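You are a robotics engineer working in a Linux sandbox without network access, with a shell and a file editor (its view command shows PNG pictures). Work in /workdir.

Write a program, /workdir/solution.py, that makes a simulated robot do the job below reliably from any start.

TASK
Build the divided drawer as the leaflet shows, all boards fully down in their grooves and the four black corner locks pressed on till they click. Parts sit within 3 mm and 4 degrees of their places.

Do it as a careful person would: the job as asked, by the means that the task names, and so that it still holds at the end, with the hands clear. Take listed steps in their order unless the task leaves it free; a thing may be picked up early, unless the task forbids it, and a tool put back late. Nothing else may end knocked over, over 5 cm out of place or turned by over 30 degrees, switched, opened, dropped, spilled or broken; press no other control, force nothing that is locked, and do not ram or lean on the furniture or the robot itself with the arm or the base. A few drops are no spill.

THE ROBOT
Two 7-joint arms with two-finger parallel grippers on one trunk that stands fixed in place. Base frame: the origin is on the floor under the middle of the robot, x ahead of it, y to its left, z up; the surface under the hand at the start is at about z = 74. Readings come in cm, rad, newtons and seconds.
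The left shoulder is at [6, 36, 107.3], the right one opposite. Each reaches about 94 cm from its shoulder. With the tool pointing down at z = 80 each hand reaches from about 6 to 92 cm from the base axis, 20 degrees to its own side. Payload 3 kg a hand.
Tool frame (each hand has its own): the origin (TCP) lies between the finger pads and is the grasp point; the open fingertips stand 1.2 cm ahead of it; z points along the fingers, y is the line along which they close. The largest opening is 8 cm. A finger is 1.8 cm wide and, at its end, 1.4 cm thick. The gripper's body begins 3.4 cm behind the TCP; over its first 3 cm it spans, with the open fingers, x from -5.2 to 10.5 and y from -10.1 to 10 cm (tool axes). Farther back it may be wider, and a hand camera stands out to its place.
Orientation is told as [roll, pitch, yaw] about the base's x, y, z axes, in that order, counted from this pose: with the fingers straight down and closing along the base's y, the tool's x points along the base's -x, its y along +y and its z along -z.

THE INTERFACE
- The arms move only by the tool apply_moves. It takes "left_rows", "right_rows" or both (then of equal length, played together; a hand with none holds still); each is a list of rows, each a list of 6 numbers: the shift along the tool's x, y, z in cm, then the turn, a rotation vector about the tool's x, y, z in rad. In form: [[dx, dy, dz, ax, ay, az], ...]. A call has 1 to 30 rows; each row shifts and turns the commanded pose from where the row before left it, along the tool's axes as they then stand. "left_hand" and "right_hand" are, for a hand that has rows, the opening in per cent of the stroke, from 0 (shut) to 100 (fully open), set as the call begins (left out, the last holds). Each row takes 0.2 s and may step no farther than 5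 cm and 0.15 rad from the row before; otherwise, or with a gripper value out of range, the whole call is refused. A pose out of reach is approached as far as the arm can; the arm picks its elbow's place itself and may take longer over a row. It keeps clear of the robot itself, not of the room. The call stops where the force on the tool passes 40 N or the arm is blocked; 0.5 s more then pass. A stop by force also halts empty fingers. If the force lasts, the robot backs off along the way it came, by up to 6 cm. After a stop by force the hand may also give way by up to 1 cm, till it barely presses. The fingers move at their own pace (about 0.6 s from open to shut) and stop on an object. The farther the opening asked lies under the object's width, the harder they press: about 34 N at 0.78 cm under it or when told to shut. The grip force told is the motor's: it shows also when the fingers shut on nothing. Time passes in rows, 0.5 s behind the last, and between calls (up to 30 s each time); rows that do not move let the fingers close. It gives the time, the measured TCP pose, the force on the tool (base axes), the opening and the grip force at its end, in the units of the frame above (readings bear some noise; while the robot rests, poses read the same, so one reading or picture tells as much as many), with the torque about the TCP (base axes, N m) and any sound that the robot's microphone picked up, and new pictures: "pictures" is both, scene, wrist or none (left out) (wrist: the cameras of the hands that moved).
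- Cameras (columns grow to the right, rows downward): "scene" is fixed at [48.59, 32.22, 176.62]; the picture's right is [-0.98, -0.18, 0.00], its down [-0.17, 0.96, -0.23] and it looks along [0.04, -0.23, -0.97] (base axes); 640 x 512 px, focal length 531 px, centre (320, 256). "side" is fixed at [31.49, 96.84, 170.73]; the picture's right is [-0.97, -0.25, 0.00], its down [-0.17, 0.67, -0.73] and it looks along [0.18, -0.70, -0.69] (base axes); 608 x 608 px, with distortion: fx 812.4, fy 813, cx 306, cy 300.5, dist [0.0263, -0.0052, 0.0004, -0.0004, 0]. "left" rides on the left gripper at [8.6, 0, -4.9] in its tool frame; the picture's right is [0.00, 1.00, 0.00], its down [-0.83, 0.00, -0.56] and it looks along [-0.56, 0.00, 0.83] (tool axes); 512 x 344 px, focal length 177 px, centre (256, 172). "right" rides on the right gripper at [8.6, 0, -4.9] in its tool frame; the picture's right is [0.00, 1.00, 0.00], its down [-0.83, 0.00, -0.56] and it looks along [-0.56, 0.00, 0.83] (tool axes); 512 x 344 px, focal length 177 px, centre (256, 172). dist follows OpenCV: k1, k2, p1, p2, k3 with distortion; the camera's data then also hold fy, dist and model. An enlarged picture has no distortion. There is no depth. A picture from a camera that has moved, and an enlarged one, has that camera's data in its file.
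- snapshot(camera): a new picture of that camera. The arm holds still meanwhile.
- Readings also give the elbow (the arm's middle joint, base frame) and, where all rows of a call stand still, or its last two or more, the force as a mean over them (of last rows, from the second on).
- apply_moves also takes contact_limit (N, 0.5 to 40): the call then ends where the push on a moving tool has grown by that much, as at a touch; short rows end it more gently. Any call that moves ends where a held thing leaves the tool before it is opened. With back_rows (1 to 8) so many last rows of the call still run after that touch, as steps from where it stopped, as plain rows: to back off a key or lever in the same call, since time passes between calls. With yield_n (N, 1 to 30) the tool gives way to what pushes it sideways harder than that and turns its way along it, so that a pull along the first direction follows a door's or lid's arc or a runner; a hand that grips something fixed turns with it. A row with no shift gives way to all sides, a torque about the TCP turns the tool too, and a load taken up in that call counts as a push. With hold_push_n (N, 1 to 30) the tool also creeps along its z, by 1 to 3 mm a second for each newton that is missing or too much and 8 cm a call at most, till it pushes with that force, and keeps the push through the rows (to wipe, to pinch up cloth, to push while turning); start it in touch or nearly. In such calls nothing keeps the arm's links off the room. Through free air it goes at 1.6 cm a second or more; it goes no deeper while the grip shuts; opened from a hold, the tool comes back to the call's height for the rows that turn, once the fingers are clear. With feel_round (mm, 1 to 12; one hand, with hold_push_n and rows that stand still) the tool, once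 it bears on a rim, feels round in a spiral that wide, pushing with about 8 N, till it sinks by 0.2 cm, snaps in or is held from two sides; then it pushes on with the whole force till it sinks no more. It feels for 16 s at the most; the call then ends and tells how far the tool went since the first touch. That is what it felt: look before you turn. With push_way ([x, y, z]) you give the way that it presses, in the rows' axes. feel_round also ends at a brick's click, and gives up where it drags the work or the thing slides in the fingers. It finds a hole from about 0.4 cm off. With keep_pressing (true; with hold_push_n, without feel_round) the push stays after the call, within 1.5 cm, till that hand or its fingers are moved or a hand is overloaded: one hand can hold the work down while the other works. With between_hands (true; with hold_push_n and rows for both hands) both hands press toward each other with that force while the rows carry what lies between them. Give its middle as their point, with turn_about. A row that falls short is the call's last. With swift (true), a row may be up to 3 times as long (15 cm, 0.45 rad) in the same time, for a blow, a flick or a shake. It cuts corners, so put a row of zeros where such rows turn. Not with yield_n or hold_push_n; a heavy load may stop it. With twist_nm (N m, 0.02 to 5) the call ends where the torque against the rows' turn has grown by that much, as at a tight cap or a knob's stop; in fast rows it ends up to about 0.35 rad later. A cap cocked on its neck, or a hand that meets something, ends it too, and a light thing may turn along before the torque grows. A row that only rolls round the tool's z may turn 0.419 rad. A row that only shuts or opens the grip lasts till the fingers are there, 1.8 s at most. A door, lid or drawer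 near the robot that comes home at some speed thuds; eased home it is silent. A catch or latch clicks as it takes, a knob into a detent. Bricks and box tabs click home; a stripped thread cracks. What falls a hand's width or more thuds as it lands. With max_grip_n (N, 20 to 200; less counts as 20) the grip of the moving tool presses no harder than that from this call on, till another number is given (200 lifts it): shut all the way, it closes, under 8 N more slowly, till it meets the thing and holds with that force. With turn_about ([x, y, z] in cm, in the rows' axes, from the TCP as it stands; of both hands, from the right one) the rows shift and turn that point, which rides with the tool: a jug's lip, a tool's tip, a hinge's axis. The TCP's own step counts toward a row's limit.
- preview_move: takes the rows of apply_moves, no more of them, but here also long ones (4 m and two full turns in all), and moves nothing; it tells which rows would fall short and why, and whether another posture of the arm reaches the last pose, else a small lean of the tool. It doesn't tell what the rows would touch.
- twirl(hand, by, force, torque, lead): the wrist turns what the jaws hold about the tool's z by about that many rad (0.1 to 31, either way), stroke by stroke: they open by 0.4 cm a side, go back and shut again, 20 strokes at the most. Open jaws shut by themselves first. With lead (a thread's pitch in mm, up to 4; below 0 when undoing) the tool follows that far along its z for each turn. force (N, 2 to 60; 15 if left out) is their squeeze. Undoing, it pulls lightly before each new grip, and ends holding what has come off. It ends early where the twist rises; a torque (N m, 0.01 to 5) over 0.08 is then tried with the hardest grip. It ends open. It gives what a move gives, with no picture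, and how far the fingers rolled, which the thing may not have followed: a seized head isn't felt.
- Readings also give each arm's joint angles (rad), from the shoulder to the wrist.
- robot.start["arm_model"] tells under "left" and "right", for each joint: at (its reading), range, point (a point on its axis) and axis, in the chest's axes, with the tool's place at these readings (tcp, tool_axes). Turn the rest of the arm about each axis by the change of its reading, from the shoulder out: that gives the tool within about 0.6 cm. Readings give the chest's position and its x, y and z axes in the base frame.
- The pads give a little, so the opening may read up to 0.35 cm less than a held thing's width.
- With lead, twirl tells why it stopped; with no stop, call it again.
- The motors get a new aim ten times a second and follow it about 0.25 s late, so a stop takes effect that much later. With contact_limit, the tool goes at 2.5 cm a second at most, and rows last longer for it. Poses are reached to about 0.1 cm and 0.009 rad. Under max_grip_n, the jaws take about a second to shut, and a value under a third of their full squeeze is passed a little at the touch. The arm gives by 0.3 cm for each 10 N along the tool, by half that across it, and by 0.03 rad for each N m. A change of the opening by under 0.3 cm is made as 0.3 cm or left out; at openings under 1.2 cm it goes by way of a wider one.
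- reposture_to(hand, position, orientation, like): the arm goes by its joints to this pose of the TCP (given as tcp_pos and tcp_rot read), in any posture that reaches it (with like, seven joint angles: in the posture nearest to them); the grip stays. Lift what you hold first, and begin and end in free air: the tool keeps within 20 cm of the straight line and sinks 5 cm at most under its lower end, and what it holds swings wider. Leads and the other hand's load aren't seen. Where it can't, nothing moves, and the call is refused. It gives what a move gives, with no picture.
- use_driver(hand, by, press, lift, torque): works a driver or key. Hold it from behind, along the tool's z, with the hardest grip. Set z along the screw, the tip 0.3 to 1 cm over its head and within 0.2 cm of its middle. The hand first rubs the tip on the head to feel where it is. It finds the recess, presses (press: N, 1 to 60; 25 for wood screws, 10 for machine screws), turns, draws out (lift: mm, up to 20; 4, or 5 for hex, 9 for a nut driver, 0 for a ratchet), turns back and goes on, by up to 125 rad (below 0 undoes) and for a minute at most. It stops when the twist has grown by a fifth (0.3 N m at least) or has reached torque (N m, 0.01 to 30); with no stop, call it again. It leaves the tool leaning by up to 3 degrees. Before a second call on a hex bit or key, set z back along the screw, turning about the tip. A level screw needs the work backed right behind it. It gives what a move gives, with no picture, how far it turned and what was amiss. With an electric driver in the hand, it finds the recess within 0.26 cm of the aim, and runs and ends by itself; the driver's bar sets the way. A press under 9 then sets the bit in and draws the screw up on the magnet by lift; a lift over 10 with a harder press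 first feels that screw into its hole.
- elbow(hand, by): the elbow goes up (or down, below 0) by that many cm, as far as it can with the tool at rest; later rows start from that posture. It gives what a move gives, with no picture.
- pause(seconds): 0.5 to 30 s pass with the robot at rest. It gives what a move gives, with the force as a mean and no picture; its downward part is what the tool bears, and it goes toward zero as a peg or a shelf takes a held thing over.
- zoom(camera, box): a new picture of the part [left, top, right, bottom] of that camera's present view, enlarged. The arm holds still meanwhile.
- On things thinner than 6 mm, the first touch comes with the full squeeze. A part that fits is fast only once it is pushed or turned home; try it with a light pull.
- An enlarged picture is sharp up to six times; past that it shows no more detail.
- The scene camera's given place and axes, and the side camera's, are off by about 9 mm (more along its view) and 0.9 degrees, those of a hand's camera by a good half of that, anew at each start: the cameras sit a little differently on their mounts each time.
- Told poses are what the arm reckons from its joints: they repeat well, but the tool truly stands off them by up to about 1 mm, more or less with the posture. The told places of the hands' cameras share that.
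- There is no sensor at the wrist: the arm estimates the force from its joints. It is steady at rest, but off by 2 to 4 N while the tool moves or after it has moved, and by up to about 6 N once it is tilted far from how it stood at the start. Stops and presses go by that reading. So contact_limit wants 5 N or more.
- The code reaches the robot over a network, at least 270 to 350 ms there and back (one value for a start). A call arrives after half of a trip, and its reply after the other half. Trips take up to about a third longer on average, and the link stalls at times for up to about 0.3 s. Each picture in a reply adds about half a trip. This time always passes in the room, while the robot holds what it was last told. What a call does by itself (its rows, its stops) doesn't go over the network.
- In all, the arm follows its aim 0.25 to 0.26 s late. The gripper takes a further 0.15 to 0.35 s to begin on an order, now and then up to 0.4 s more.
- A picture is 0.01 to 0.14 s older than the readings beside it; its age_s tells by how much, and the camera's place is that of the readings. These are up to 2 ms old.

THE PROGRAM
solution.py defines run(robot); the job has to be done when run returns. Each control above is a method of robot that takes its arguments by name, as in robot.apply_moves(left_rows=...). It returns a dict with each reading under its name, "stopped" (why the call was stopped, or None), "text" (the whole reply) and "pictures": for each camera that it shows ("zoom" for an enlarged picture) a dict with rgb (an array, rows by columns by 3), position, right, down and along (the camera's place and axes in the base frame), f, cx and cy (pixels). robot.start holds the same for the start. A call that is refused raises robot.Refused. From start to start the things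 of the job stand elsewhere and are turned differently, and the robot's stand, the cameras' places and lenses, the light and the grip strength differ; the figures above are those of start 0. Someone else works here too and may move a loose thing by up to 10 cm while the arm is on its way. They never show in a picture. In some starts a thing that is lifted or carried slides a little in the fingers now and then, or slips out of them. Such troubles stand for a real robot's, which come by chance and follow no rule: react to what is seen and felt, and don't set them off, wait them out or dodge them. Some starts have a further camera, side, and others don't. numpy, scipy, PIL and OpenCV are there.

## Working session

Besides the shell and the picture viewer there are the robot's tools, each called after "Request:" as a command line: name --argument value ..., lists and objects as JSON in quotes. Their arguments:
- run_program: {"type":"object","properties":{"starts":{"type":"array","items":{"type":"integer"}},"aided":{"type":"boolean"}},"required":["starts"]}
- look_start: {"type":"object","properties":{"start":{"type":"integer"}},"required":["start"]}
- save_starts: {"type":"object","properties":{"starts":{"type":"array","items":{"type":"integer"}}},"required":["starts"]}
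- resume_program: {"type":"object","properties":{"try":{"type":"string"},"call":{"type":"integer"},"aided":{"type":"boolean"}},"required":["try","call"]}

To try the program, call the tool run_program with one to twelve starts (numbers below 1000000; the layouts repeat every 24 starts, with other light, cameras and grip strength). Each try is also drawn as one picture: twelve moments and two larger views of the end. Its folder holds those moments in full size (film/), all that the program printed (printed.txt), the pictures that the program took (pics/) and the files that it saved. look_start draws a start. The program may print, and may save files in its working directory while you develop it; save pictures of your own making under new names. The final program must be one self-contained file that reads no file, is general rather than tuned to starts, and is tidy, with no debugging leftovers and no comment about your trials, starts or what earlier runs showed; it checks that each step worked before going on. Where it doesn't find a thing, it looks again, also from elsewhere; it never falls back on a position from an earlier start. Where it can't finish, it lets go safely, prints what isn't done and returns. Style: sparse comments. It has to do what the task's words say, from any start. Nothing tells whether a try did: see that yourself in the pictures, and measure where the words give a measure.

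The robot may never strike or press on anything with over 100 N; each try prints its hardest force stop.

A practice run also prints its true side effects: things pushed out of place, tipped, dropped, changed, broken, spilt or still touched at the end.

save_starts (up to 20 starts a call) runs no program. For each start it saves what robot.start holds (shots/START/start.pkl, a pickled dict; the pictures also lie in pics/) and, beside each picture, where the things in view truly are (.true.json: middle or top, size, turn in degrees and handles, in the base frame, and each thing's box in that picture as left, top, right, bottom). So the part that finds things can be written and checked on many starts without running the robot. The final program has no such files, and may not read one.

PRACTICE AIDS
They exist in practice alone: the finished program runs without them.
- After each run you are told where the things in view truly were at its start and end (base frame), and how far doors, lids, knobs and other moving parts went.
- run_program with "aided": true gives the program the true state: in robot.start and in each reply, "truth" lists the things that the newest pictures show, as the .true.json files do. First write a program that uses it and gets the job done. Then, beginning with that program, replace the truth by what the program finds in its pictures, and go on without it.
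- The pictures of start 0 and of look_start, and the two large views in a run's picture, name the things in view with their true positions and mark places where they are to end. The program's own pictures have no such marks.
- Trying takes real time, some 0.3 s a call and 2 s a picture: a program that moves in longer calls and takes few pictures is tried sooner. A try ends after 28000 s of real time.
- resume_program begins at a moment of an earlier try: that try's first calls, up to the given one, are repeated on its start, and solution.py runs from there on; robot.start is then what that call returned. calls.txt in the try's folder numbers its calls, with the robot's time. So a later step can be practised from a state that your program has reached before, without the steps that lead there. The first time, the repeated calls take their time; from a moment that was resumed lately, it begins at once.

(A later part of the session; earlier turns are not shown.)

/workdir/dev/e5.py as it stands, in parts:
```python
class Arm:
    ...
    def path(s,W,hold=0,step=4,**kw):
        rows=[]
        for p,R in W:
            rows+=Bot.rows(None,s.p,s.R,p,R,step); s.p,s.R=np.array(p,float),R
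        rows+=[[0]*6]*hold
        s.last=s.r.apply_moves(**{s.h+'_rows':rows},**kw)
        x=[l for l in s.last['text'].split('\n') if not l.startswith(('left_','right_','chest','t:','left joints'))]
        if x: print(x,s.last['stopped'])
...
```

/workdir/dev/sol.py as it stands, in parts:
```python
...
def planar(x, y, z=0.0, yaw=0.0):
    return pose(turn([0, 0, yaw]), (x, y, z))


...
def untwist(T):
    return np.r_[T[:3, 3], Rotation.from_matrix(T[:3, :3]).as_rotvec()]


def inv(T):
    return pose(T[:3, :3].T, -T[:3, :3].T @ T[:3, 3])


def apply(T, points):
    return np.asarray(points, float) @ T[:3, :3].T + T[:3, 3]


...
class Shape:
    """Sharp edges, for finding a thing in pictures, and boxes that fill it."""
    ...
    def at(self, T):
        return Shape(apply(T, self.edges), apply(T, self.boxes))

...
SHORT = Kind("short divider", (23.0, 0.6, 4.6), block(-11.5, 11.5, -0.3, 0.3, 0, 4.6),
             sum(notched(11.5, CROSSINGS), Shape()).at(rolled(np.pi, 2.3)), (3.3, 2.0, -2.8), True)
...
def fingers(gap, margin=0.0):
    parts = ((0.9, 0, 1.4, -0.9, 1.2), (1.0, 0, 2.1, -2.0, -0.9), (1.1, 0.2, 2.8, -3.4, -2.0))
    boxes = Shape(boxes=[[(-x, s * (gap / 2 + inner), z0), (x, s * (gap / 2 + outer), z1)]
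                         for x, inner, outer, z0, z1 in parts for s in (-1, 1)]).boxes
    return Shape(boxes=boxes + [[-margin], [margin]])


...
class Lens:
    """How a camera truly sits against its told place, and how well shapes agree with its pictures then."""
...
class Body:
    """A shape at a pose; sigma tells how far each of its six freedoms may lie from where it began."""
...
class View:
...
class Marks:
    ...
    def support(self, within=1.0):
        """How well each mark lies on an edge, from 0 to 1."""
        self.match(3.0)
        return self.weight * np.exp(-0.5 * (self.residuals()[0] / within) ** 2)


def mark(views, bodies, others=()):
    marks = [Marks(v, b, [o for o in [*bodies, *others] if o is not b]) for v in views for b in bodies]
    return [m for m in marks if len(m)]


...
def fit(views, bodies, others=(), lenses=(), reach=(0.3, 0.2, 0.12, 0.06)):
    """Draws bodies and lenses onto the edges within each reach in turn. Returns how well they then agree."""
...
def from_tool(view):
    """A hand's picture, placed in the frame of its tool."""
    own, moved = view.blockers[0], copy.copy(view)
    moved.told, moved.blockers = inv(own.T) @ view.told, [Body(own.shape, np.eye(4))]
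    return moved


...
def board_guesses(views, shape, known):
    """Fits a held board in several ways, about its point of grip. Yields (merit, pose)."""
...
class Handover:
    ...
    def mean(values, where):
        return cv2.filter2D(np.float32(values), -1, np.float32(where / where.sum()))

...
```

```bash
cd /workdir; sed -n '/^class Body/,/^def search/p' src/c_vision.py; ls runs | tail -40 | tr '\n' ' '; df -h /workdir | tail -1
```

```text
class Body:
    """A shape at a pose; sigma tells how far each of its six freedoms may lie from where it began."""

    def __init__(self, shape, T, sigma=None):
        self.shape, self.T, self.home = shape, T.copy(), T.copy()
        self.sigma = None if sigma is None else np.array(sigma, float)


class View:
    def __init__(self, picture, lens, blockers=(), camera=None):
        self.rgb = np.asarray(picture["rgb"])
        self.f, self.cx, self.cy = picture["f"], picture["cx"] - 0.5, picture["cy"] - 0.5
        if picture.get("dist") is not None:
            K = np.array([[self.f, 0, self.cx], [0, picture.get("fy", self.f), self.cy], [0, 0, 1]])
            plain = np.array([[self.f, 0, self.cx], [0, self.f, self.cy], [0, 0, 1]])
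            self.rgb = cv2.undistort(self.rgb, K, np.array(picture["dist"], float), None, plain)
        self.height, self.width = self.rgb.shape[:2]
        self.tone = cv2.GaussianBlur(np.log(self.rgb.astype(np.float32) + 40), (0, 0), 0.7)
        axes = np.array([picture["right"], picture["down"], picture["along"]]).T
        self.told = pose(Rotation.from_matrix(axes).as_matrix(), picture["position"])
        self.lens, self.blockers, self.camera = lens, list(blockers), camera
        self._ridges = self._distances = None

    @property
    def T(self):
        return self.told @ self.lens.T

    def project(self, points):
        q = apply(inv(self.T), points)
        depth = np.maximum(q[..., 2:], 1e-3)
        return q[..., :2] / depth * self.f + (self.cx, self.cy), q

    def shows(self, points, border=3):
        uv, q = self.project(points)
        return ((q[..., 2] > 1) & (uv[..., 0] > border) & (uv[..., 0] < self.width - 1 - border)
                & (uv[..., 1] > border) & (uv[..., 1] < self.height - 1 - border))

    def onto(self, uv, z):
        """Where the rays through these pixels meet the level z."""
        uv = np.asarray(uv, float)
        rays = np.concatenate([(uv - (self.cx, self.cy)) / self.f, np.ones(uv.shape[:-1] + (1,))], -1) @ self.T[:3, :3].T
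        return self.T[:3, 3] + rays * ((z - self.T[2, 3]) / rays[..., 2:])

    def sample(self, uv, image=None):
        uv = np.asarray(uv, np.float32)
        flat = uv.reshape(-1, 2)
        grid = np.pad(flat, ((0, -len(flat) % 1024), (0, 0))).reshape(-1, 1024, 2)
        out = cv2.remap(self.tone if image is None else image, grid, None, cv2.INTER_LINEAR, borderMode=cv2.BORDER_REPLICATE)
        return out.reshape(grid.shape[0] * 1024, -1)[:len(flat)].reshape(uv.shape[:-1] + (-1,))

    def bare(self, points, bodies):
        """Tells for each point whether its pixel is in the picture and clear of the bodies' outlines."""
        mask = np.ones((self.height, self.width), np.uint8)
        for body in [*bodies, *self.blockers]:
            for box in body.shape.boxes:
                uv, q = self.project(apply(body.T, list(itertools.product(*box.T))))
                if q[:, 2].min() > 0.3:
                    cv2.fillConvexPoly(mask, cv2.convexHull(np.int32(uv.round())), 0)
        return self.shows(points, 1) & (self.sample(self.project(points)[0], mask)[..., 0] > 0)

    def ridges(self):
        """The pixels on edges, as rows of (column, row, slant of the normal, weight)."""
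        if self._ridges is None:
            grey = self.tone.mean(2, keepdims=True)
            layers = np.concatenate([grey, 1.7 * (self.tone - grey)], 2)
            gx, gy = (cv2.Sobel(layers, cv2.CV_32F, k, 1 - k, scale=0.125) for k in (1, 0))
            xx, xy, yy = (gx * gx).sum(2), (gx * gy).sum(2), (gy * gy).sum(2)
            strength = np.sqrt(np.hypot(xx - yy, 2 * xy))
            slant = np.arctan2(2 * xy, xx - yy) / 2
            pixels = np.stack(np.meshgrid(np.arange(self.width), np.arange(self.height)), -1)
            across = np.stack([np.cos(slant), np.sin(slant)], -1)
            ridge = strength > max(0.025, 3 * np.median(strength))
            for side in (-1, 1):
                ridge &= strength >= self.sample(pixels + side * across, strength)[..., 0]
            self._ridges = np.c_[pixels[ridge], slant[ridge], (strength / (strength + 0.03))[ridge]]
        return self._ridges

    def only(self, keep):
        """The same view with some of its ridges."""
        view = copy.copy(self)
        view._ridges, view._distances = self.ridges()[keep], None
        return view

    def nearness(self, radius):
        """For each slant and pixel: how near an edge of that slant lies, less what clutter would give."""
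        if self._distances is None:
            blanks = np.ones((SLANTS, self.height, self.width), np.uint8)
            u, v, slant, _ = self.ridges().T
            for k, blank in enumerate(blanks):
                blank[np.int32(v), np.int32(u)] = abs(wrap(2 * slant - 2 * np.pi * k / SLANTS)) > 6.0 / SLANTS
            self._distances = np.float16([cv2.distanceTransform(b, cv2.DIST_L2, 3).clip(0, 200) for b in blanks])
        near = np.maximum(0, 1 - (np.float32(self._distances) / radius) ** 2)
        near -= 0.7 * near.mean(0)
        near[:, (0, -1), :] = near[:, :, (0, -1)] = 0
        return near


def snapshot(robot, camera, lens, blockers=()):
    return View(robot.snapshot(camera=camera)["pictures"][camera], lens, blockers, camera)


def zoom(robot, view, points, most):
    """An enlarged picture of a present view that holds the points."""
    size = np.array([view.width, view.height])
    uv = np.clip(view.project(np.reshape(points, (-1, 3)))[0], 0, size)
    extent = size * np.clip((np.ptp(uv, axis=0) / size).max(), 1 / most, 1)
    corner = np.clip((uv.min(0) + uv.max(0) - extent) / 2, 0, size - extent)
    reply = robot.zoom(camera=view.camera, box=[*corner.tolist(), *(corner + extent).tolist()])
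    return View(reply["pictures"]["zoom"], view.lens, view.blockers)


def hidden(points, eye, bodies):
    covered = np.zeros(len(points), bool)
    for body in bodies:
        if not len(body.shape.boxes) or not len(points):
            continue
        back = inv(body.T)
        p = apply(back, points).astype(np.float32)
        ray = apply(back, eye).astype(np.float32) - p
        ray[abs(ray) < 1e-6] = 1e-6
        boxes = (body.shape.boxes + [[0.02], [-0.02]]).astype(np.float32)
        enter, leave = np.float32(0), np.float32(1)
        for k in range(3):
            a, b = ((boxes[None, :, side, k] - p[:, k, None]) / ray[:, k, None] for side in (0, 1))
            enter, leave = np.maximum(enter, np.minimum(a, b)), np.minimum(leave, np.maximum(a, b))
        covered |= (enter < leave).any(1)
    return covered


class Marks:
    """The points on a body's edges that a view shows."""

    def __init__(self, view, body, others=(), spacing=5.0):
        self.view, self.body = view, body
        points, along, ids = body.shape.samples()
        world = apply(body.T, points)
        keep = np.flatnonzero(view.shows(world))
        if len(keep):
            uv = view.project(world[keep])[0]
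            step = np.r_[0, np.minimum(np.linalg.norm(np.diff(uv, axis=0), axis=1), spacing)]
            cell = np.cumsum(step) // spacing + ids[keep] * 1e6
            first = np.flatnonzero(np.r_[True, np.diff(cell) != 0])
            keep = keep[(first + np.r_[first[1:], len(keep)] - 1) // 2]
            ahead = view.project(apply(body.T, points[keep] + along[keep] * 0.1))[0] - view.project(world[keep])[0]
            length = np.linalg.norm(np.diff(body.shape.edges, axis=1)[ids[keep], 0], axis=1)
            keep = keep[np.linalg.norm(ahead, axis=1) * length * 10 > 3.5]
            keep = keep[~hidden(world[keep], view.T[:3, 3], [body, *others, *view.blockers])]
        self.points, self.along, self.ids = points[keep], along[keep], ids[keep]

    def __len__(self):
        return len(self.points)

    def place(self, T=None):
        """Pixels, normals in the picture and camera coordinates."""
        T = self.body.T if T is None else T
        uv, q = self.view.project(apply(T, self.points))
        d = self.view.project(apply(T, self.points + self.along * 0.02))[0] - uv
        d /= np.linalg.norm(d, axis=1, keepdims=True) + 1e-9
        return uv, np.c_[-d[:, 1], d[:, 0]], q

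    def profiles(self, reach):
        """Edge strength across each mark, in steps of half a pixel out to reach pixels."""
        uv, normal, _ = self.place()
        offsets = np.arange(-2 * reach - 2, 2 * reach + 3) / 2
        tangent = np.c_[normal[:, 1], -normal[:, 0]]
        line = uv[:, None] + normal[:, None] * offsets[:, None]
        strip = sum(self.view.sample(line + k * tangent[:, None]) for k in (-1.4, 0, 1.4)) / 3
        slope = (strip[:, 3:-1] - strip[:, 1:-3]) + (strip[:, 4:] - strip[:, :-4]) / 2
        grey = slope.mean(2, keepdims=True)
        return np.sqrt(grey[..., 0] ** 2 + 3 * ((slope - grey) ** 2).sum(2)) / 2

    def match(self, reach):
        """Finds the likeliest edge near each mark."""
        uv, self.normal, _ = self.place()
        self.reach, width = reach, int(np.ceil(reach)) + 1
        strength = self.profiles(width)
        offsets = np.arange(-2 * width + 1, 2 * width) / 2
        before, here, after = strength[:, :-2], strength[:, 1:-1], strength[:, 2:]
        peak = (here >= before) & (here > after) & (here > 0.012) & (abs(offsets) <= reach)
        merit = peak * here / (here + 0.05) * np.exp(-0.5 * (offsets / (0.6 * reach)) ** 2)
        rows, best = np.arange(len(uv)), merit.argmax(1)
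        a, b, c = before[rows, best], here[rows, best], after[rows, best]
        offset = offsets[best] + 0.25 * (a - c) / np.minimum(a - 2 * b + c, -1e-9)
        found = merit[rows, best] > 0
        self.weight = found * b / (b + 0.03)
        self.found = uv + self.normal * np.where(found, offset, 0)[:, None]

    def residuals(self):
        uv, _, q = self.place()
        pull = self.view.f / q[:, 2:] * np.c_[self.normal, -(self.normal * q[:, :2]).sum(1) / q[:, 2]]
        own = pull @ (self.view.T[:3, :3].T @ self.body.T[:3, :3])
        return (((uv - self.found) * self.normal).sum(1),
                np.c_[own, np.cross(self.points, own)], -np.c_[pull, np.cross(q, pull)])

    def support(self, within=1.0):
        """How well each mark lies on an edge, from 0 to 1."""
        self.match(3.0)
        return self.weight * np.exp(-0.5 * (self.residuals()[0] / within) ** 2)


def mark(views, bodies, others=()):
    marks = [Marks(v, b, [o for o in [*bodies, *others] if o is not b]) for v in views for b in bodies]
    return [m for m in marks if len(m)]


def settle(marks, free):
    """Moves the free bodies and lenses so that the marks fall on the edges matched to them."""
    slot = {id(thing): slice(6 * i, 6 * i + 6) for i, thing in enumerate(free)}
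    for _ in range(3):
        H, g = np.zeros((6 * len(free),) * 2), np.zeros(6 * len(free))
        for thing in free:
            s = slot[id(thing)]
            H[s, s] += np.diag(thing.sigma ** -2.0)
            g[s] += untwist(inv(thing.home) @ thing.T) / thing.sigma ** 2
        for m in marks:
            r, by_body, by_lens = m.residuals()
            J = np.zeros((len(r), len(g)))
            for thing, part in ((m.body, by_body), (m.view.lens, by_lens)):
                if id(thing) in slot:
                    J[:, slot[id(thing)]] = part
            w = m.weight / (1 + (r / (0.35 * m.reach)) ** 2) ** 2 / (0.3 + 0.05 * np.bincount(m.ids)[m.ids])
            H += J.T @ (J * w[:, None])
            g += J.T @ (w * r)
        step = -np.linalg.solve(H, g)
        for thing in free:
            thing.T = thing.T @ twist(step[slot[id(thing)]])
    spread = np.sqrt(np.diag(np.linalg.inv(H)))
    for thing in free:
        thing.spread = spread[slot[id(thing)]]


def fit(views, bodies, others=(), lenses=(), reach=(0.3, 0.2, 0.12, 0.06)):
    """Draws bodies and lenses onto the edges within each reach in turn. Returns how well they then agree."""
    marks = []
    for stage, width in enumerate(reach):
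        if stage % 2 == 0:
            marks = mark(views, bodies, others)
        if not marks:
            return 0.0
        for m in marks:
            m.match(float(np.clip(width * m.view.f / np.median(m.place()[2][:, 2]), 1.5, 40)))
        settle(marks, [b for b in bodies if b.sigma is not None] + list(lenses))
    return agreement(marks)


def agreement(marks):
    if not marks:
        return 0.0
    support = np.concatenate([m.support(max(0.8, m.view.f / 600)) for m in marks])
    return float(support.sum() / (len(support) + 10))


def span(half, step):
    return np.arange(-round(half / step), round(half / step) + 1) * step


def search(views, shape, frames, grid, grain, count=1):
023_start0 023_start2 023_start4 023_start5 024_start12 024_start22 024_start3 024_start4 025_start12 025_start3 025_start6 025_start9 026_start1 026_start12 027_start1 027_start13 027_start14 027_start15 027_start16 027_start17 027_start4 027_start6 028_start48 028_start50 028_start51 028_start53 029_start79 029_start80 029_start81 029_start82 029_start83 029_start84 030_start80 030_start81 030_start82 030_start84 031_start104 031_start107 031_start113 031_start94 /dev/vda        252G  7.6G   74G  10% /
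```

```bash
cd /workdir; for d in runs/02[0-9]_* runs/03*; do [ -f $d/trace.txt ] && awk -v d=$(basename $d) '/PLAN /{k=$4" "$5" "$0; sub(/.*hold/,"",k); kind=$4} / gauge [0-9]/{ if ($5>0.3) print d, kind, $0}' $d/trace.txt; done | cut -c1-130 | tail -70; for d in runs/02[0-9]_* runs/03*; do [ -f $d/trace.txt ] && grep -c " gauge 2" $d/trace.txt; done | paste -sd+ | bc
```

```text
023_start5 back [107 46] gauge 2 0.92 [-0.289 -0.016 -0.211 -0.     0.051 -0.001] 0.69
024_start12 long [177 67] gauge 2 0.52 [-0.023  0.015 -0.075 -0.    -0.034 -0.001] 0.78
024_start22 short [280 97] gauge 2 0.75 [ 0.13  -0.037  0.383 -0.    -0.027 -0.004] 0.77
024_start4 long [237 92] gauge 2 0.91 [ 0.278 -0.014  0.209 -0.    -0.051 -0.005] 0.66
024_start4 long [243 94] gauge 6 0.42 [ 0.163 -0.037  0.306 -0.002 -0.006  0.   ] 0.48
024_start4 short [412 125] gauge 2 1.18 [ 0.197 -0.014  0.629  0.    -0.041 -0.   ] 0.66
024_start4 short [418 126] gauge 6 1.37 [ 0.279 -0.019  0.758  0.    -0.045 -0.002] 0.57
024_start4 short [442 131] gauge 2 1.13 [ 0.262 -0.042  0.329  0.    -0.059  0.   ] 0.71
024_start4 short [472 138] gauge 2 0.97 [-0.185 -0.008 -0.091 -0.     0.066  0.002] 0.69
024_start4 short [502 146] gauge 2 1.12 [-0.187  0.008 -0.287  0.     0.063  0.001] 0.65
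024_start4 short [520 151] gauge 2 0.83 [ 0.034 -0.012  0.067  0.    -0.059 -0.002] 0.74
024_start4 short [555 162] gauge 2 1.64 [ 0.274 -0.047  0.582  0.    -0.08  -0.   ] 0.65
024_start4 short [584 167] gauge 2 1.21 [ 0.161 -0.04   0.549  0.    -0.05  -0.001] 0.66
024_start4 short [590 168] gauge 6 1.68 [ 0.277 -0.014  0.757 -0.    -0.07   0.001] 0.67
024_start4 short [613 173] gauge 2 0.8 [-0.061  0.028 -0.084 -0.     0.055 -0.   ] 0.7
024_start4 short [644 179] gauge 2 0.5 [-0.098  0.004 -0.083 -0.     0.031 -0.003] 0.69
024_start4 short [661 182] gauge 2 1.17 [-0.21   0.015 -0.265  0.     0.068 -0.   ] 0.67
024_start4 short [680 186] gauge 2 1.06 [-0.042 -0.007  0.175 -0.    -0.068 -0.001] 0.73
025_start12 long [182 78] gauge 2 0.53 [-0.419 -0.054  0.189  0.    -0.009 -0.006] 0.75
025_start12 long [188 80] gauge 6 0.47 [-0.405 -0.044  0.146  0.001 -0.005 -0.004] 0.77
025_start12 short [343 164] gauge 2 2.0 [ 0.223 -0.037 -0.999  0.    -0.076 -0.005] 0.81
025_start12 short [349 165] gauge 6 2.4 [ 0.38  -0.042 -0.723  0.    -0.126 -0.005] 0.74
025_start3 short [392 216] gauge 6 0.39 [ 0.157  0.032  0.119 -0.    -0.019 -0.001] 0.72
025_start6 front [35 27] gauge 2 0.5 [ 0.141 -0.035 -0.077  0.    -0.031  0.001] 0.74
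025_start9 back [109 40] gauge 2 0.94 [-0.801 -0.053  0.101  0.    -0.029 -0.002] 0.68
027_start1 short [219 75] gauge 2 0.74 [ 0.087  0.006  0.258  0.001 -0.036  0.003] 0.61
027_start13 short [223 73] gauge 2 1.26 [-0.125  0.057  0.528  0.001  0.055 -0.004] 0.77
027_start15 front [26 27] gauge 2 0.33 [ 0.127 -0.061 -0.075  0.001 -0.017  0.002] 0.73
027_start15 short [153 49] gauge 2 1.16 [ 0.022 -0.015 -1.115  0.001  0.003 -0.   ] 0.79
027_start15 short [159 51] gauge 6 1.15 [-0.014 -0.005 -1.049  0.001  0.008  0.   ] 0.61
027_start17 front [29 28] gauge 2 0.49 [ 0.104  0.059 -0.128  0.003 -0.027 -0.001] 0.63
027_start4 back [66 33] gauge 2 0.45 [-0.091 -0.027 -0.112 -0.     0.025 -0.003] 0.53
027_start4 short [148 47] gauge 2 1.21 [ 0.213 -0.009  0.616  0.    -0.045 -0.001] 0.67
027_start4 short [161 49] gauge 2 1.2 [ 0.13  -0.035  0.642  0.    -0.043 -0.001] 0.65
027_start4 short [176 53] gauge 2 0.35 [ 0.07   0.029  0.277 -0.     0.005  0.   ] 0.69
027_start4 short [207 60] gauge 2 1.13 [-0.224 -0.015 -0.236  0.     0.067 -0.001] 0.66
027_start4 short [226 63] gauge 2 1.01 [-0.196  0.009 -0.247  0.     0.057 -0.001] 0.64
027_start4 short [241 66] gauge 2 1.69 [-0.332 -0.023 -0.454 -0.     0.091  0.002] 0.67
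027_start4 short [258 70] gauge 2 3.07 [ 0.047 -0.002  0.778  0.    -0.177 -0.001] 0.62
027_start4 short [268 72] gauge 6 0.78 [ 0.271 -0.021 -0.302 -0.     0.033 -0.002] 0.57
027_start4 short [307 78] gauge 2 1.15 [ 0.148 -0.004  0.559  0.    -0.045 -0.003] 0.66
027_start4 short [320 80] gauge 2 1.03 [ 0.083  0.047  0.507 -0.    -0.04   0.002] 0.66
027_start4 short [365 88] gauge 2 0.9 [-0.156 -0.008 -0.075  0.     0.062  0.   ] 0.68
027_start4 short [375 90] gauge 6 0.67 [-0.161 -0.004 -0.187  0.001  0.035 -0.003] 0.52
027_start4 short [382 92] gauge 2 0.51 [-0.082  0.002 -0.052  0.     0.034  0.004] 0.67
027_start4 short [401 95] gauge 2 1.76 [ 0.283 -0.011  0.485  0.    -0.097 -0.002] 0.74
027_start6 short [168 53] gauge 2 1.49 [-0.668 -0.115 -0.147 -0.001  0.089  0.001] 0.17
027_start6 short [174 56] gauge 6 1.44 [ 0.254 -0.197 -0.107  0.002 -0.1   -0.011] 0.51
027_start6 short [179 58] gauge 2 2.46 [-0.493  0.055 -1.144  0.001  0.096  0.002] 0.58
027_start6 short [198 64] gauge 2 0.73 [-0.035  0.049 -0.536 -0.001 -0.015  0.004] 0.55
029_start79 short [171 53] gauge 2 0.65 [ 0.15  -0.011  0.196  0.    -0.033 -0.004] 0.52
029_start80 front [30 29] gauge 2 0.84 [ 0.221  0.01   0.227 -0.    -0.045  0.001] 0.67
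029_start80 front [45 32] gauge 2 0.37 [-0.047 -0.039 -0.048  0.     0.024 -0.001] 0.71
029_start82 front [44 36] gauge 2 0.44 [-0.103 -0.038 -0.123  0.001 -0.023  0.002] 0.72
029_start82 front [50 38] gauge 6 0.42 [-0.075 -0.034 -0.111 -0.    -0.024 -0.001] 0.52
029_start83 back [47 31] gauge 2 0.96 [ 0.219 -0.026 -0.324 -0.    -0.046  0.001] 0.73
029_start84 back [58 32] gauge 2 3.03 [ 0.806  0.02  -0.406 -0.    -0.189  0.   ] 0.78
030_start80 long [91 47] gauge 2 2.11 [-0.52   0.005 -1.012  0.     0.078 -0.005] 0.69
030_start81 long [99 48] gauge 2 1.48 [-0.275 -0.029 -0.817 -0.001  0.049  0.003] 0.54
030_start82 front [38 36] gauge 2 0.41 [-0.002 -0.019 -0.186  0.001 -0.017 -0.002] 0.72
030_start82 front [49 39] gauge 2 0.39 [ 0.054 -0.027 -0.143  0.001 -0.018  0.001] 0.72
030_start82 long [142 54] gauge 2 0.84 [ 0.033 -0.021 -0.389  0.    -0.035 -0.003] 0.71
030_start84 front [25 31] gauge 2 0.4 [ 0.053 -0.007 -0.173  0.    -0.017  0.001] 0.67
030_start84 front [31 33] gauge 6 0.47 [ 0.065 -0.008 -0.195  0.001 -0.021  0.   ] 0.61
031_start94 back [71 39] gauge 2 0.81 [-0.253  0.015  0.423  0.    -0.026 -0.005] 0.54
031_start94 short [191 64] gauge 2 1.21 [ 0.     0.005  0.513 -0.    -0.054  0.003] 0.72
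031_start94 short [206 68] gauge 2 0.89 [-0.107 -0.019 -0.127  0.     0.058 -0.002] 0.7
031_start94 short [253 79] gauge 2 1.38 [-0.237  0.057  0.635 -0.     0.056 -0.   ] 0.76
031_start94 short [267 81] gauge 2 1.1 [-0.17   0.025  0.548 -0.     0.042 -0.002] 0.73
031_start94 short [380 104] gauge 2 0.87 [ 0.17  -0.036 -0.207 -0.    -0.05   0.001] 0.75bash: bc: command not found
```

```bash
cd /workdir; cat src/e_bench.py | sed -n '26,135p;160,207p;273,295p'
```

```text
def corners(body):
    boxes = body.shape.boxes
    return apply(body.T, list(itertools.product(*zip(boxes[:, 0].min(0), boxes[:, 1].max(0)))))


class Bench:
    def __init__(self, robot):
        self.robot = robot
        self.arms = [Arm(robot, "left"), Arm(robot, "right")]
        self.lens = Lens(1.0, 0.02)
        self.drawer = Stand("drawer", BASE)
        self.holders = [Stand("holder", holder_shape(*h), [(kind, planar(0, y, SHELF)) for kind, y in h[0]]) for h in HOLDERS]
        self.leaflets, self.fallen, self.locks, self.misses = [], [], [], []
        self.table_colour = None

    def stands(self, but=None):
        return [s for s in [self.drawer, *self.holders] if s.T is not None and s is not but]

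    def things(self, but=None):
        return self.stands(but) + self.leaflets + [part for part in self.fallen + self.locks if part is not but]

    # moving about

    def cruise(self):
        """The height over which the hands are clear of all parts."""
        return max([TABLE + STUD_TOP] + [corners(board)[:, 2].max() for board in self.fallen]) + 1.6

    def route(self, arm, start, goal, skin):
        """A way over the parts and round the leaflets, with the room that it leaves."""
        a, b = (raised(T, max(0, self.cruise() - apply(T, skin)[:, 2].min())) for T in (start, goal))
        middle = arm.between(a, b, 0.5)
        dip = max(0, self.cruise() - apply(middle, skin)[:, 2].min())
        a, b = raised(a, dip), raised(b, dip)
        inward = (arm.shoulder - middle[:3, 3]) * (1, 1, 0)
        tall = self.leaflets + [body for other in self.arms if other is not arm and other.load for body in other.bodies(other.T)]

        def room(poses):
            return min(min(arm.slack(T), arm.room(T, skin, tall)) for T in poses)

        wanted, best = min(2.0, room([a, b]) - 0.2), None
        for pull, rise in ((0, 0), (6, 0), (12, 0), (18, 0), (12, 12)):
            back = pull * inward / np.linalg.norm(inward) + rise * UP
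            way = [a, *(shifted(arm.between(a, b, share), back) for share in (0.2, 0.8) if pull), b]
            left = room(arm.steps(way, 3.0))
            if best is None or left > best[0]:
                best = left, way + [goal]
            if left >= wanted:
                break
        return best

    def travel(self, arm, goal, opening=None):
        for attempt in range(3):
            self.use(arm)
            way = self.route(arm, arm.T, goal, arm.skin())[1]
            stopped = arm.move(*way, opening=opening, step=3.0 if arm.load else 4.0)
            if apart(arm.T, goal, np.eye(3) * 10) < 0.8 and (attempt or arm.load or not arm.twisted()):
                return
            if stopped:
                arm.lower(-3, 1.0)
            elif arm.load and arm.twisted():
                self.straighten(arm)
        arm.shunned.append(goal)
        raise Stuck(f"the {arm.side} hand doesn't get to its place")

    def park(self, arm):
        if not arm.parked:
            way = self.route(arm, arm.T, arm.gate, arm.skin())[1]
            arm.move(raised(way[0], 3), *way[1:], arm.rest)
            arm.parked = True

    def use(self, arm):
        """Gives this arm the room to work in."""
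        for other in self.arms:
            if other is not arm:
                self.park(other)
        self.wake(arm)

    def wake(self, arm):
        if arm.parked or arm.twisted() and not arm.load:
            self.straighten(arm)

    def straighten(self, arm):
        if not arm.parked:
            arm.move(*self.route(arm, arm.T, arm.gate, arm.skin())[1])
        arm.parked = False
        arm.straighten()

    def vantages(self, arm, points, heights, tilts):
        """Tool poses from which the camera shows the points, as (cost, pose), the best first."""
        centre, found = np.mean(points, axis=0), []
        inward = (arm.shoulder - centre) * (1, 1, 0)
        for yaw, tilt, height, pull in itertools.product(np.arange(18) * np.pi / 9, tilts, heights, range(0, 41, 5)):
            eye = tool_pose((0, 0, 0), yaw, tilt) @ arm.eye.T
            ray = eye[:3, :3] @ (0, -0.3, 1)
            T = tool_pose(centre + ray * height / ray[2] - eye[:3, 3] + pull * inward / np.linalg.norm(inward), yaw, tilt)
            cost = arm.strain(T) + 0.06 * pull + 8 * (1 - arm.sees(T, points))
            if cost < 9:
                found.append((cost, T))
        return sorted(found, key=lambda f: f[0])

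    def first_free(self, arm, choices):
        skin = arm.skin()
        for _, T in choices:
            if apply(T, skin)[:, 2].min() > self.cruise() and arm.room(T, skin, self.leaflets) > 2.5:
                return T
        return None

    def aside(self, arm, T, offsets):
        """The easiest free pose beside T along the tool's y, far rather than near, or T itself."""
        choices = [(arm.strain(T @ planar(0, y)) - 0.2 * abs(y), T @ planar(0, y)) for y in offsets]
            return None
        self.travel(arm, T)
        return arm.look()

    def nearest_arms(self, point):
        return sorted(self.arms, key=lambda arm: np.linalg.norm(arm.shoulder - point))

    def clear_scene(self):
        for arm in self.arms:
            self.park(arm)
        return snapshot(self.robot, "scene", self.lens)

    # finding the parts

    def ready(self, arm):
        """Learns how a hand's camera sits, by looking at the drawer from several sides."""
        self.use(arm)
        if arm.lens.quality:
            return []
        for _ in range(2):
            views, points = [], corners(self.drawer)
            for k, quarter in enumerate((0, 1, -1, -2) if arm.sign < 0 else (-1, -2, 0, 1)):
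                choices = self.vantages(arm, points, ((30,), (22,))[k % 2], ((0.0, 0.2), (0.35,))[k // 2])
                T = self.first_free(arm, [(cost + 0.3 * abs(arm.roll(T)[1] - (quarter + 0.5) * 1.4), T) for cost, T in choices
                                          if abs(arm.roll(T)[1] - (quarter + 0.5) * 1.4) < 0.6])
                if T is not None:
                    self.travel(arm, T)
                    views.append(arm.look())
            if len(views) < 2:
                raise Trouble(f"the {arm.side} hand can't look at the drawer")
            arm.lens.T = np.eye(4)
            found = [f for view in views for f in locate([view], self.drawer.shape, self.drawer.T, (11, 11), 0.3, depth=1.2, count=2)]
            guesses = [levelled(max(found, key=lambda f: f[0])[1], TABLE)]
            if not self.drawer.parts:
                guesses.append(guesses[0] @ planar(2.4, 0, 0, np.pi))
            results = []
            for guess in guesses:
                arm.lens.T, body = np.eye(4), Body(self.drawer.shape, guess, [3, 3, 0.1, 0.002, 0.002, 0.1])
                results.append((calibrate(views, body, arm.lens), arm.lens.T, body.T))
            quality, arm.lens.T, T = max(results, key=lambda r: r[0])
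            singly = [home_in([view], self.drawer.shape, T)[0] for view in views]
            if quality > 0.4 and quality > 0.9 * np.mean(singly):
                arm.lens.quality, self.drawer.T = quality, T
                return views
            arm.lens.T = np.eye(4)
            self.find(self.drawer)
        raise Trouble(f"the {arm.side} camera doesn't show the drawer clearly")

    def track(self, arm, stand, views):
        """Updates a stand's place from a hand's pictures, or looks for it anew. Tells whether it was about where known."""
        others, known = self.stands(stand), stand.T
        score, T = home_in(views, stand.shape, known, others, within=0.6)
        if score < 0.9 * arm.lens.quality:
            for _, guess in locate(views[:1], stand.shape, known, (11, 11), 0.5, others, count=3)[:2]:
                other = home_in(views, stand.shape, guess, others, within=0.6)
                if other[0] > score + 0.04:
                    score, T = other
        if score > 0.6 * arm.lens.quality and apart(T, known, [(10, 0, 0), (-10, 0, 0)]) < 1.0:
            stand.T = T
            return True
        view = self.overlook(arm, corners(stand), 34)
        found = locate([view], stand.shape, known, (14, 14), 0.8, others) if view else []
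        if found and found[0][0] > 0.8 * arm.lens.quality:
            stand.T = found[0][1]
        else:
            self.find(stand)
        if apart(stand.T, known, (0, 0, 0)) > 1.5:
            stand.home = stand.level()
        return False
```

```bash
cd /workdir; cat > dev/h1.py <<'E'
import sys,pickle,glob,numpy as np
sys.path.insert(0,'dev')
from sol import *
np.set_printoptions(precision=3,suppress=True,linewidth=200)
def truth(p):
    tr=p['truth']; return tr['things'] if isinstance(tr,dict) else tr or []
def views_of(L,i,side):
    T,gap,lensT,load=L[i]['tool'][side]
    lens=Lens(.6,.015); lens.T=lensT
    own=Body(fingers(gap,0.12)+Shape(boxes=[[(-3.0,-10,-9),(3.0,10,-3.6)]]),T)
    return [View(L[k],lens,[own],side) for k in (i,i+1)],T,load
def cases(run):
    L=pickle.load(open(run+'/log.pkl','rb'))
    for i,p in enumerate(L[:-1]):
        side=p['cam']
        if side in('left','right') and p['tool'][side][3] is not None and abs(p['f']-177)<30 and L[i+1]['call']==p['call']+1 and L[i+1]['f']>p['f']*1.01 and 0.4<p['tool'][side][1]<0.8 and p['truth']:
            T,gap,_,load=p['tool'][side]; c=apply(T@load,(0,0,2.3))
            s=[t for t in truth(p) if 'divider' in t['name'] and np.linalg.norm(np.array(t['centre'])-c)<2]
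            if s: yield L,i,side,s[0]
if __name__=='__main__':
    for L,i,side,t in cases(sys.argv[1]):
        if 'short' not in t['name'] or L[i]['call'] not in map(int,sys.argv[2].split(',')): continue
        vs,T,load=views_of(L,i,side); vs=[from_tool(v) for v in vs]
        grip=planar(*apply(inv(load),(0,0,0.3))); shape=SHORT.shape.at(inv(grip))
        print(L[i]['call'],t, apply(T@load,(0,0,2.3)))
        for m,G in board_guesses(vs,shape,load@grip):
            mk=mark(vs,[Body(shape,G)])
            print('  %.3f'%m,untwist(inv(load@grip)@G),[len(x) for x in mk],[round(float(x.support().sum()),1) for x in mk])
E
python3 dev/h1.py runs/031_start94 252,266,190,205
```

```text
190 {'name': 'short divider', 'centre': [68.6, -6.3, 81.2], 'size': [23.0, 0.6, 4.6], 'yaw': 0.0, 'tilt': 0, 'foot_top_z': [78.9, 83.5]} [68.608 -6.302 81.271]
  0.849 [ 0.031 -0.024  0.008  0.     0.     0.   ] [103, 115] [76.3, 87.4]
  0.849 [ 0.089 -0.004  0.314  0.    -0.039  0.003] [109, 116] [85.6, 94.9]
  0.859 [-0.145 -0.006  0.309  0.    -0.049  0.003] [113, 121] [85.4, 95.3]
  0.849 [ 0.09  -0.003  0.315  0.    -0.038  0.003] [109, 116] [85.6, 94.8]
  0.846 [ 0.083 -0.005  0.269  0.    -0.032  0.003] [107, 115] [83.9, 93.4]
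  0.854 [-0.148 -0.008  0.263  0.    -0.04   0.002] [111, 121] [83.4, 95.3]
  0.768 [-0.463 -0.008  0.25   0.    -0.042  0.003] [116, 128] [85.1, 95.6]
  0.850 [ 0.089 -0.004  0.339 -0.    -0.044  0.003] [109, 116] [85.3, 94.9]
  0.863 [-0.147 -0.005  0.33  -0.    -0.054  0.003] [113, 121] [85.5, 95.6]
  0.756 [-0.632 -0.007  0.303 -0.    -0.053  0.003] [124, 131] [87.5, 96.0]
  0.411 [-0.02  -0.032 -0.55   0.     0.083 -0.001] [97, 113] [60.7, 68.8]
  0.641 [-0.098 -0.03  -0.542  0.     0.087 -0.001] [99, 114] [65.0, 72.2]
  0.650 [-0.302 -0.042 -0.525 -0.     0.08  -0.003] [104, 119] [64.3, 72.3]
205 {'name': 'short divider', 'centre': [68.6, -6.2, 81.1], 'size': [23.0, 0.6, 4.6], 'yaw': 0.0, 'tilt': 7, 'foot_top_z': [77.5, 84.8]} [68.743 -6.208 81.946]
  0.737 [-0.051 -0.018  0.025  0.     0.001 -0.003] [115, 120] [74.5, 73.6]
  0.830 [ 0.039 -0.012  0.07   0.     0.057 -0.002] [116, 116] [84.8, 91.5]
  0.826 [-0.051 -0.011  0.079  0.     0.052 -0.002] [118, 119] [87.6, 93.2]
  0.829 [-0.18  -0.009  0.084  0.     0.052 -0.001] [118, 120] [86.5, 93.1]
  0.835 [ 0.038 -0.012  0.065  0.     0.058 -0.002] [115, 116] [84.6, 91.7]
  0.827 [-0.179 -0.01   0.078 -0.     0.055 -0.001] [119, 120] [87.1, 93.0]
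  0.828 [-0.053 -0.012  0.072  0.     0.054 -0.002] [117, 118] [87.3, 93.1]
  0.830 [-0.046 -0.009  0.104  0.     0.046 -0.001] [118, 119] [88.2, 93.8]
  0.829 [ 0.047 -0.012  0.095  0.     0.053 -0.002] [116, 117] [85.2, 91.7]
  0.827 [-0.173 -0.009  0.111  0.     0.048 -0.001] [119, 122] [86.4, 93.4]
  0.504 [ 0.148 -0.017 -0.459  0.     0.129 -0.002] [97, 109] [66.4, 78.4]
  0.743 [-0.341 -0.014 -0.392 -0.     0.127 -0.002] [108, 120] [74.4, 86.1]
  0.753 [-0.134 -0.021 -0.415  0.     0.136 -0.003] [106, 116] [73.4, 86.2]
252 {'name': 'short divider', 'centre': [68.5, 0.3, 83.5], 'size': [23.0, 0.6, 4.6], 'yaw': 0.0, 'tilt': 0, 'foot_top_z': [81.2, 85.8]} [68.522  0.341 83.59 ]
  0.854 [-0.007  0.042  0.011 -0.    -0.     0.002] [93, 108] [69.4, 80.0]
  0.875 [-0.058  0.057  0.405 -0.     0.052 -0.001] [97, 109] [78.7, 89.1]
  0.875 [-0.058  0.057  0.405 -0.     0.052 -0.001] [98, 109] [79.1, 89.1]
  0.572 [-2.317  0.058  0.514 -0.     0.037 -0.001] [67, 68] [50.1, 51.9]
  0.874 [-0.062  0.057  0.433 -0.     0.055 -0.001] [98, 109] [79.7, 89.3]
  0.875 [-0.06   0.056  0.435 -0.     0.056 -0.   ] [97, 109] [78.9, 89.4]
  0.569 [-2.355  0.059  0.568 -0.     0.047 -0.001] [67, 66] [50.4, 49.4]
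  0.872 [-0.056  0.057  0.369 -0.     0.046 -0.001] [95, 109] [76.8, 88.9]
  0.872 [-0.056  0.057  0.369 -0.     0.046 -0.001] [95, 109] [76.8, 88.9]
  0.566 [-2.404  0.06   0.465 -0.     0.028 -0.001] [66, 66] [49.1, 49.9]
  0.419 [-0.133  0.015 -0.633 -0.    -0.093  0.006] [84, 102] [49.6, 61.0]
  0.666 [ 0.114  0.019 -0.605 -0.    -0.094  0.005] [88, 107] [56.5, 66.5]
  0.396 [-2.362  0.016 -0.81  -0.    -0.147  0.005] [61, 71] [34.8, 41.0]
266 {'name': 'short divider', 'centre': [68.6, 0.3, 81.2], 'size': [23.0, 0.6, 4.6], 'yaw': 0.0, 'tilt': 1, 'foot_top_z': [78.8, 83.6]} [68.502  0.309 81.266]
  0.776 [ 0.026  0.004  0.017 -0.    -0.001  0.001] [93, 108] [67.0, 78.9]
  0.783 [-0.035  0.019  0.357 -0.     0.035 -0.002] [97, 109] [76.1, 86.9]
  0.782 [-0.035  0.019  0.357 -0.     0.035 -0.001] [97, 109] [76.0, 86.8]
  0.559 [-2.308  0.021  0.439 -0.     0.024 -0.001] [67, 68] [50.8, 50.6]
  0.788 [-0.038  0.019  0.4   -0.     0.042 -0.002] [98, 109] [77.2, 87.3]
  0.787 [-0.038  0.019  0.402 -0.     0.042 -0.002] [98, 109] [77.2, 87.2]
  0.564 [-2.286  0.023  0.513 -0.     0.036 -0.002] [66, 68] [49.3, 51.5]
  0.775 [-0.031  0.018  0.292 -0.     0.023 -0.001] [96, 108] [74.8, 85.3]
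  0.775 [-0.031  0.018  0.292 -0.     0.023 -0.001] [96, 108] [74.8, 85.3]
  0.556 [-2.443  0.022  0.347 -0.     0.007 -0.002] [64, 67] [47.4, 49.6]
  0.419 [ 0.077 -0.018 -0.612 -0.    -0.104  0.003] [88, 105] [53.9, 62.2]
  0.593 [ 0.146 -0.018 -0.606 -0.    -0.104  0.003] [88, 108] [54.1, 66.9]
  0.391 [-2.414 -0.021 -0.838 -0.    -0.158  0.004] [61, 70] [35.1, 40.7]
```

```bash
cd /workdir; cat > dev/h2.py <<'E'
import sys,pickle,glob
sys.path.insert(0,'dev')
from h1 import *
out=[]
for run in sorted(glob.glob('runs/02[3-9]_*')+glob.glob('runs/03*')):
    try: cs=list(cases(run))
    except Exception as e: print(run,e); continue
    for L,i,side,t in cs:
        out.append(dict(run=run,call=L[i]['call'],side=side,t=t,L=[{k:v for k,v in L[j].items() if k!='truth'} for j in (i,i+1)]))
print(len(out),sum('short' in o['t']['name'] for o in out))
pickle.dump(out,open('/tmp/gauges.pkl','wb'))
E
time python3 dev/h2.py; ls -la /tmp/gauges.pkl
```

```text
runs/028_start48 [Errno 2] No such file or directory: 'runs/028_start48/log.pkl'
runs/028_start50 [Errno 2] No such file or directory: 'runs/028_start50/log.pkl'
runs/028_start51 [Errno 2] No such file or directory: 'runs/028_start51/log.pkl'
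runs/028_start53 [Errno 2] No such file or directory: 'runs/028_start53/log.pkl'
663 384
-rw-r--r-- 1 agent agent 702783289 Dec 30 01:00 /tmp/gauges.pkl
real	0m6.581s
user	0m1.291s
sys	0m3.086s
```

```bash
cd /workdir; cat > dev/h3.py <<'E'
import sys,pickle
sys.path.insert(0,'dev')
from h1 import *
C=pickle.load(open('/tmp/gauges.pkl','rb'))
C=[c for c in C if 'short' in c['t']['name'] and c['t']['tilt']==0][::2]
print(len(C))
def retone(v,g):
    v=copy.copy(v)
    if g is not None: v.tone=cv2.GaussianBlur((v.rgb.astype(np.float32)/128)**g*(0.8/g),(0,0),0.7)
    return v
way=abs(np.diff(SHORT.shape.edges,axis=1)[:,0])
for g in (None,1.0,1.5,2.2):
    E=[]
    for c in C:
        vs,T,load=views_of(c['L'],0,c['side']); vs=[retone(from_tool(v),g) for v in vs]
        grip=planar(*apply(inv(load),(0,0,0.3))); shape=SHORT.shape.at(inv(grip))
        b=Body(shape,load@grip,[0.3,0.1,0.5,0.003,0.2,0.005]); s=fit(vs,[b],reach=(0.15,0.1,0.06,0.05,0.04))
        B=T@b.T@inv(grip); toward=np.sign((inv(load)@vs[0].T)[0,3])
        zg=(T@b.T)[2,3]-(c['t']['centre'][2]-2.3)
        E.append((toward*B[2,0],zg,apply(B,(toward*11.5,0,0))[2]-(c['t']['centre'][2]-2.3),s))
    E=np.array(E); print(g,'mean',E.mean(0),'sd',E.std(0),'p90',np.percentile(abs(E),90,axis=0))
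E
time python3 dev/h3.py
```

```text
96
None mean [-0.019  3.235  0.128  0.742] sd [0.02  0.383 0.251 0.097] p90 [0.052 3.676 0.304 0.816]
1.0 mean [-0.012  3.169  0.123  0.771] sd [0.016 0.358 0.213 0.08 ] p90 [0.032 3.555 0.265 0.827]
1.5 mean [-0.005  3.114  0.122  0.788] sd [0.012 0.367 0.216 0.075] p90 [0.02  3.492 0.238 0.84 ]
2.2 mean [-0.001  3.072  0.124  0.795] sd [0.012 0.389 0.229 0.088] p90 [0.015 3.464 0.22  0.853]
real	0m10.475s
user	0m10.226s
sys	0m0.382s
```

```bash
cd /workdir; cp -r src dev/src_031; grep -n "tone\|profiles(" src/*.py | cut -c1-170; cat dev/ed.py; sed -n '/^def search/,/^def clearance/p' src/c_vision.py
```

```text
src/c_vision.py:33:        self.tone = cv2.GaussianBlur(np.log(self.rgb.astype(np.float32) + 40), (0, 0), 0.7)
src/c_vision.py:63:        out = cv2.remap(self.tone if image is None else image, grid, None, cv2.INTER_LINEAR, borderMode=cv2.BORDER_REPLICATE)
src/c_vision.py:79:            grey = self.tone.mean(2, keepdims=True)
src/c_vision.py:80:            layers = np.concatenate([grey, 1.7 * (self.tone - grey)], 2)
src/c_vision.py:176:    def profiles(self, reach):
src/c_vision.py:191:        strength = self.profiles(width)
def sub(p,a,b,n=1):
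    p='/workdir/'+p; s=open(p).read(); assert s.count(a)>=1,(p,a); open(p,'w').write(s.replace(a,b) if n==0 else s.replace(a,b,n))
def cut(p,a,z,b):
    p='/workdir/'+p; s=open(p).read(); i=s.index(a); j=s.index(z,i) if z else len(s); open(p,'w').write(s[:i]+b+s[j:])
def search(views, shape, frames, grid, grain, count=1):
    """The likeliest poses of a shape among the frames, each shifted over a grid (x, y, z) in the middle one's axes."""
    points, along, _ = shape.samples()
    level = np.flatnonzero(abs(along[:, 2]) < 0.95)
    level = level[np.linspace(0, len(level) - 1, min(len(level), int(200 / grain ** 0.7))).astype(int)]
    middle = frames[len(frames) // 2]
    shifts = np.array(list(itertools.product(*grid))) @ middle[:3, :3].T
    score = np.zeros((len(frames), len(shifts)), np.float32)
    for view in views:
        back = inv(view.T)
        moves = (shifts @ back[:3, :3].T).astype(np.float32)
        field = view.nearness(max(1.5, 1.3 * grain * view.f / np.linalg.norm(view.T[:3, 3] - middle[:3, 3])))
        for k, T in enumerate(frames):
            seen = back @ T
            p, d = apply(seen, points[level]).astype(np.float32), (along[level] @ seen[:3, :3].T).astype(np.float32)
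            depth = np.maximum(p[:, 2] + moves[:, 2:], 0.1)
            x, y = (p[:, 0] + moves[:, :1]) / depth, (p[:, 1] + moves[:, 1:2]) / depth
            slant = np.arctan2(x * d[:, 2] - d[:, 0], d[:, 1] - y * d[:, 2])
            bins = np.rint(slant * (SLANTS / np.pi)).astype(np.int32) % SLANTS
            u = np.clip(x * view.f + (view.cx + 0.5), 0, view.width - 1).astype(np.int32)
            v = np.clip(y * view.f + (view.cy + 0.5), 0, view.height - 1).astype(np.int32)
            score[k] += field[bins, v, u].mean(1)
    cube = score.reshape([len(frames)] + [len(g) for g in grid])
    peaks = np.argwhere((cube >= ndimage.maximum_filter(cube, 5)).reshape(score.shape))
    peaks = peaks[np.argsort(-score[tuple(peaks.T)])[:count]]
    return [shifted(frames[k], shifts[i]) for k, i in peaks]


def turned(T, half, step):
    return [T @ planar(0, 0, 0, a) for a in span(half, step)]


def home_in(views, shape, T, others=(), within=1.5, depth=0.0):
    """Fits a shape that stands on the table near T. Returns how well it agrees, and its pose."""
    T = search(views, shape, turned(T, 0.07, 0.0175), (span(within, 0.3), span(within, 0.3), span(depth, 0.6)), 0.3)[0]
    body = Body(shape, T, [1, 1, 0.1 + depth, 0.003 + 0.01 * depth, 0.003 + 0.01 * depth, 0.05])
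    return fit(views, [body], others, reach=(0.4, 0.3, 0.15, 0.08)), body.T


def locate(views, shape, T, within, angle, others=(), depth=0.0, count=4):
    """Looks for a shape on the table round T. Returns (agreement, pose) pairs, the best first."""
    grain = 0.8 if max(within) < 20 else 1.2
    rough = search(views, shape, turned(T, angle, grain / 12), (span(within[0], grain), span(within[1], grain), [0]), grain, 12 * count)
    rough = itertools.islice((guess for guess in rough if not overlaps(shape, guess, others)), count)
    return sorted((home_in(views, shape, guess, others, 2 * grain, depth) for guess in rough), key=lambda found: -found[0])


def overlaps(shape, T, bodies):
    """Tells whether a shape would stand in good part where one of the bodies stands."""
    for body in bodies:
        low, high = body.shape.boxes[:, 0, :2].min(0), body.shape.boxes[:, 1, :2].max(0)
        p = apply(inv(body.T) @ T, shape.samples()[0][::20])[:, :2]
        if abs(body.T[2, 3] - TABLE) < 1 and ((p > low) & (p < high)).all(1).mean() > 0.25:
            return True
    return False


def calibrate(views, body, lens):
    """Finds how a camera sits, and the body's place with it if that is free, from views of the body."""
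    for within, depth in ((3.0, 1.8), (1.5, 0.6)):
        found, marks = [home_in([view], body.shape, body.T, within=within, depth=depth) for view in views], []
        for view, (score, T) in zip(views, found):
            m = Marks(view, Body(body.shape, T))
            if len(m) and score >= 0.75 * max(f[0] for f in found):
                m.match(2.0)
                m.body, m.reach = body, 100
                marks.append(m)
        settle(marks, [lens] + [body] * (body.sigma is not None))
    return fit(views, [body], lenses=[lens], reach=(0.5, 0.4, 0.3, 0.2, 0.12, 0.06))


def clearance(points, bodies):
```

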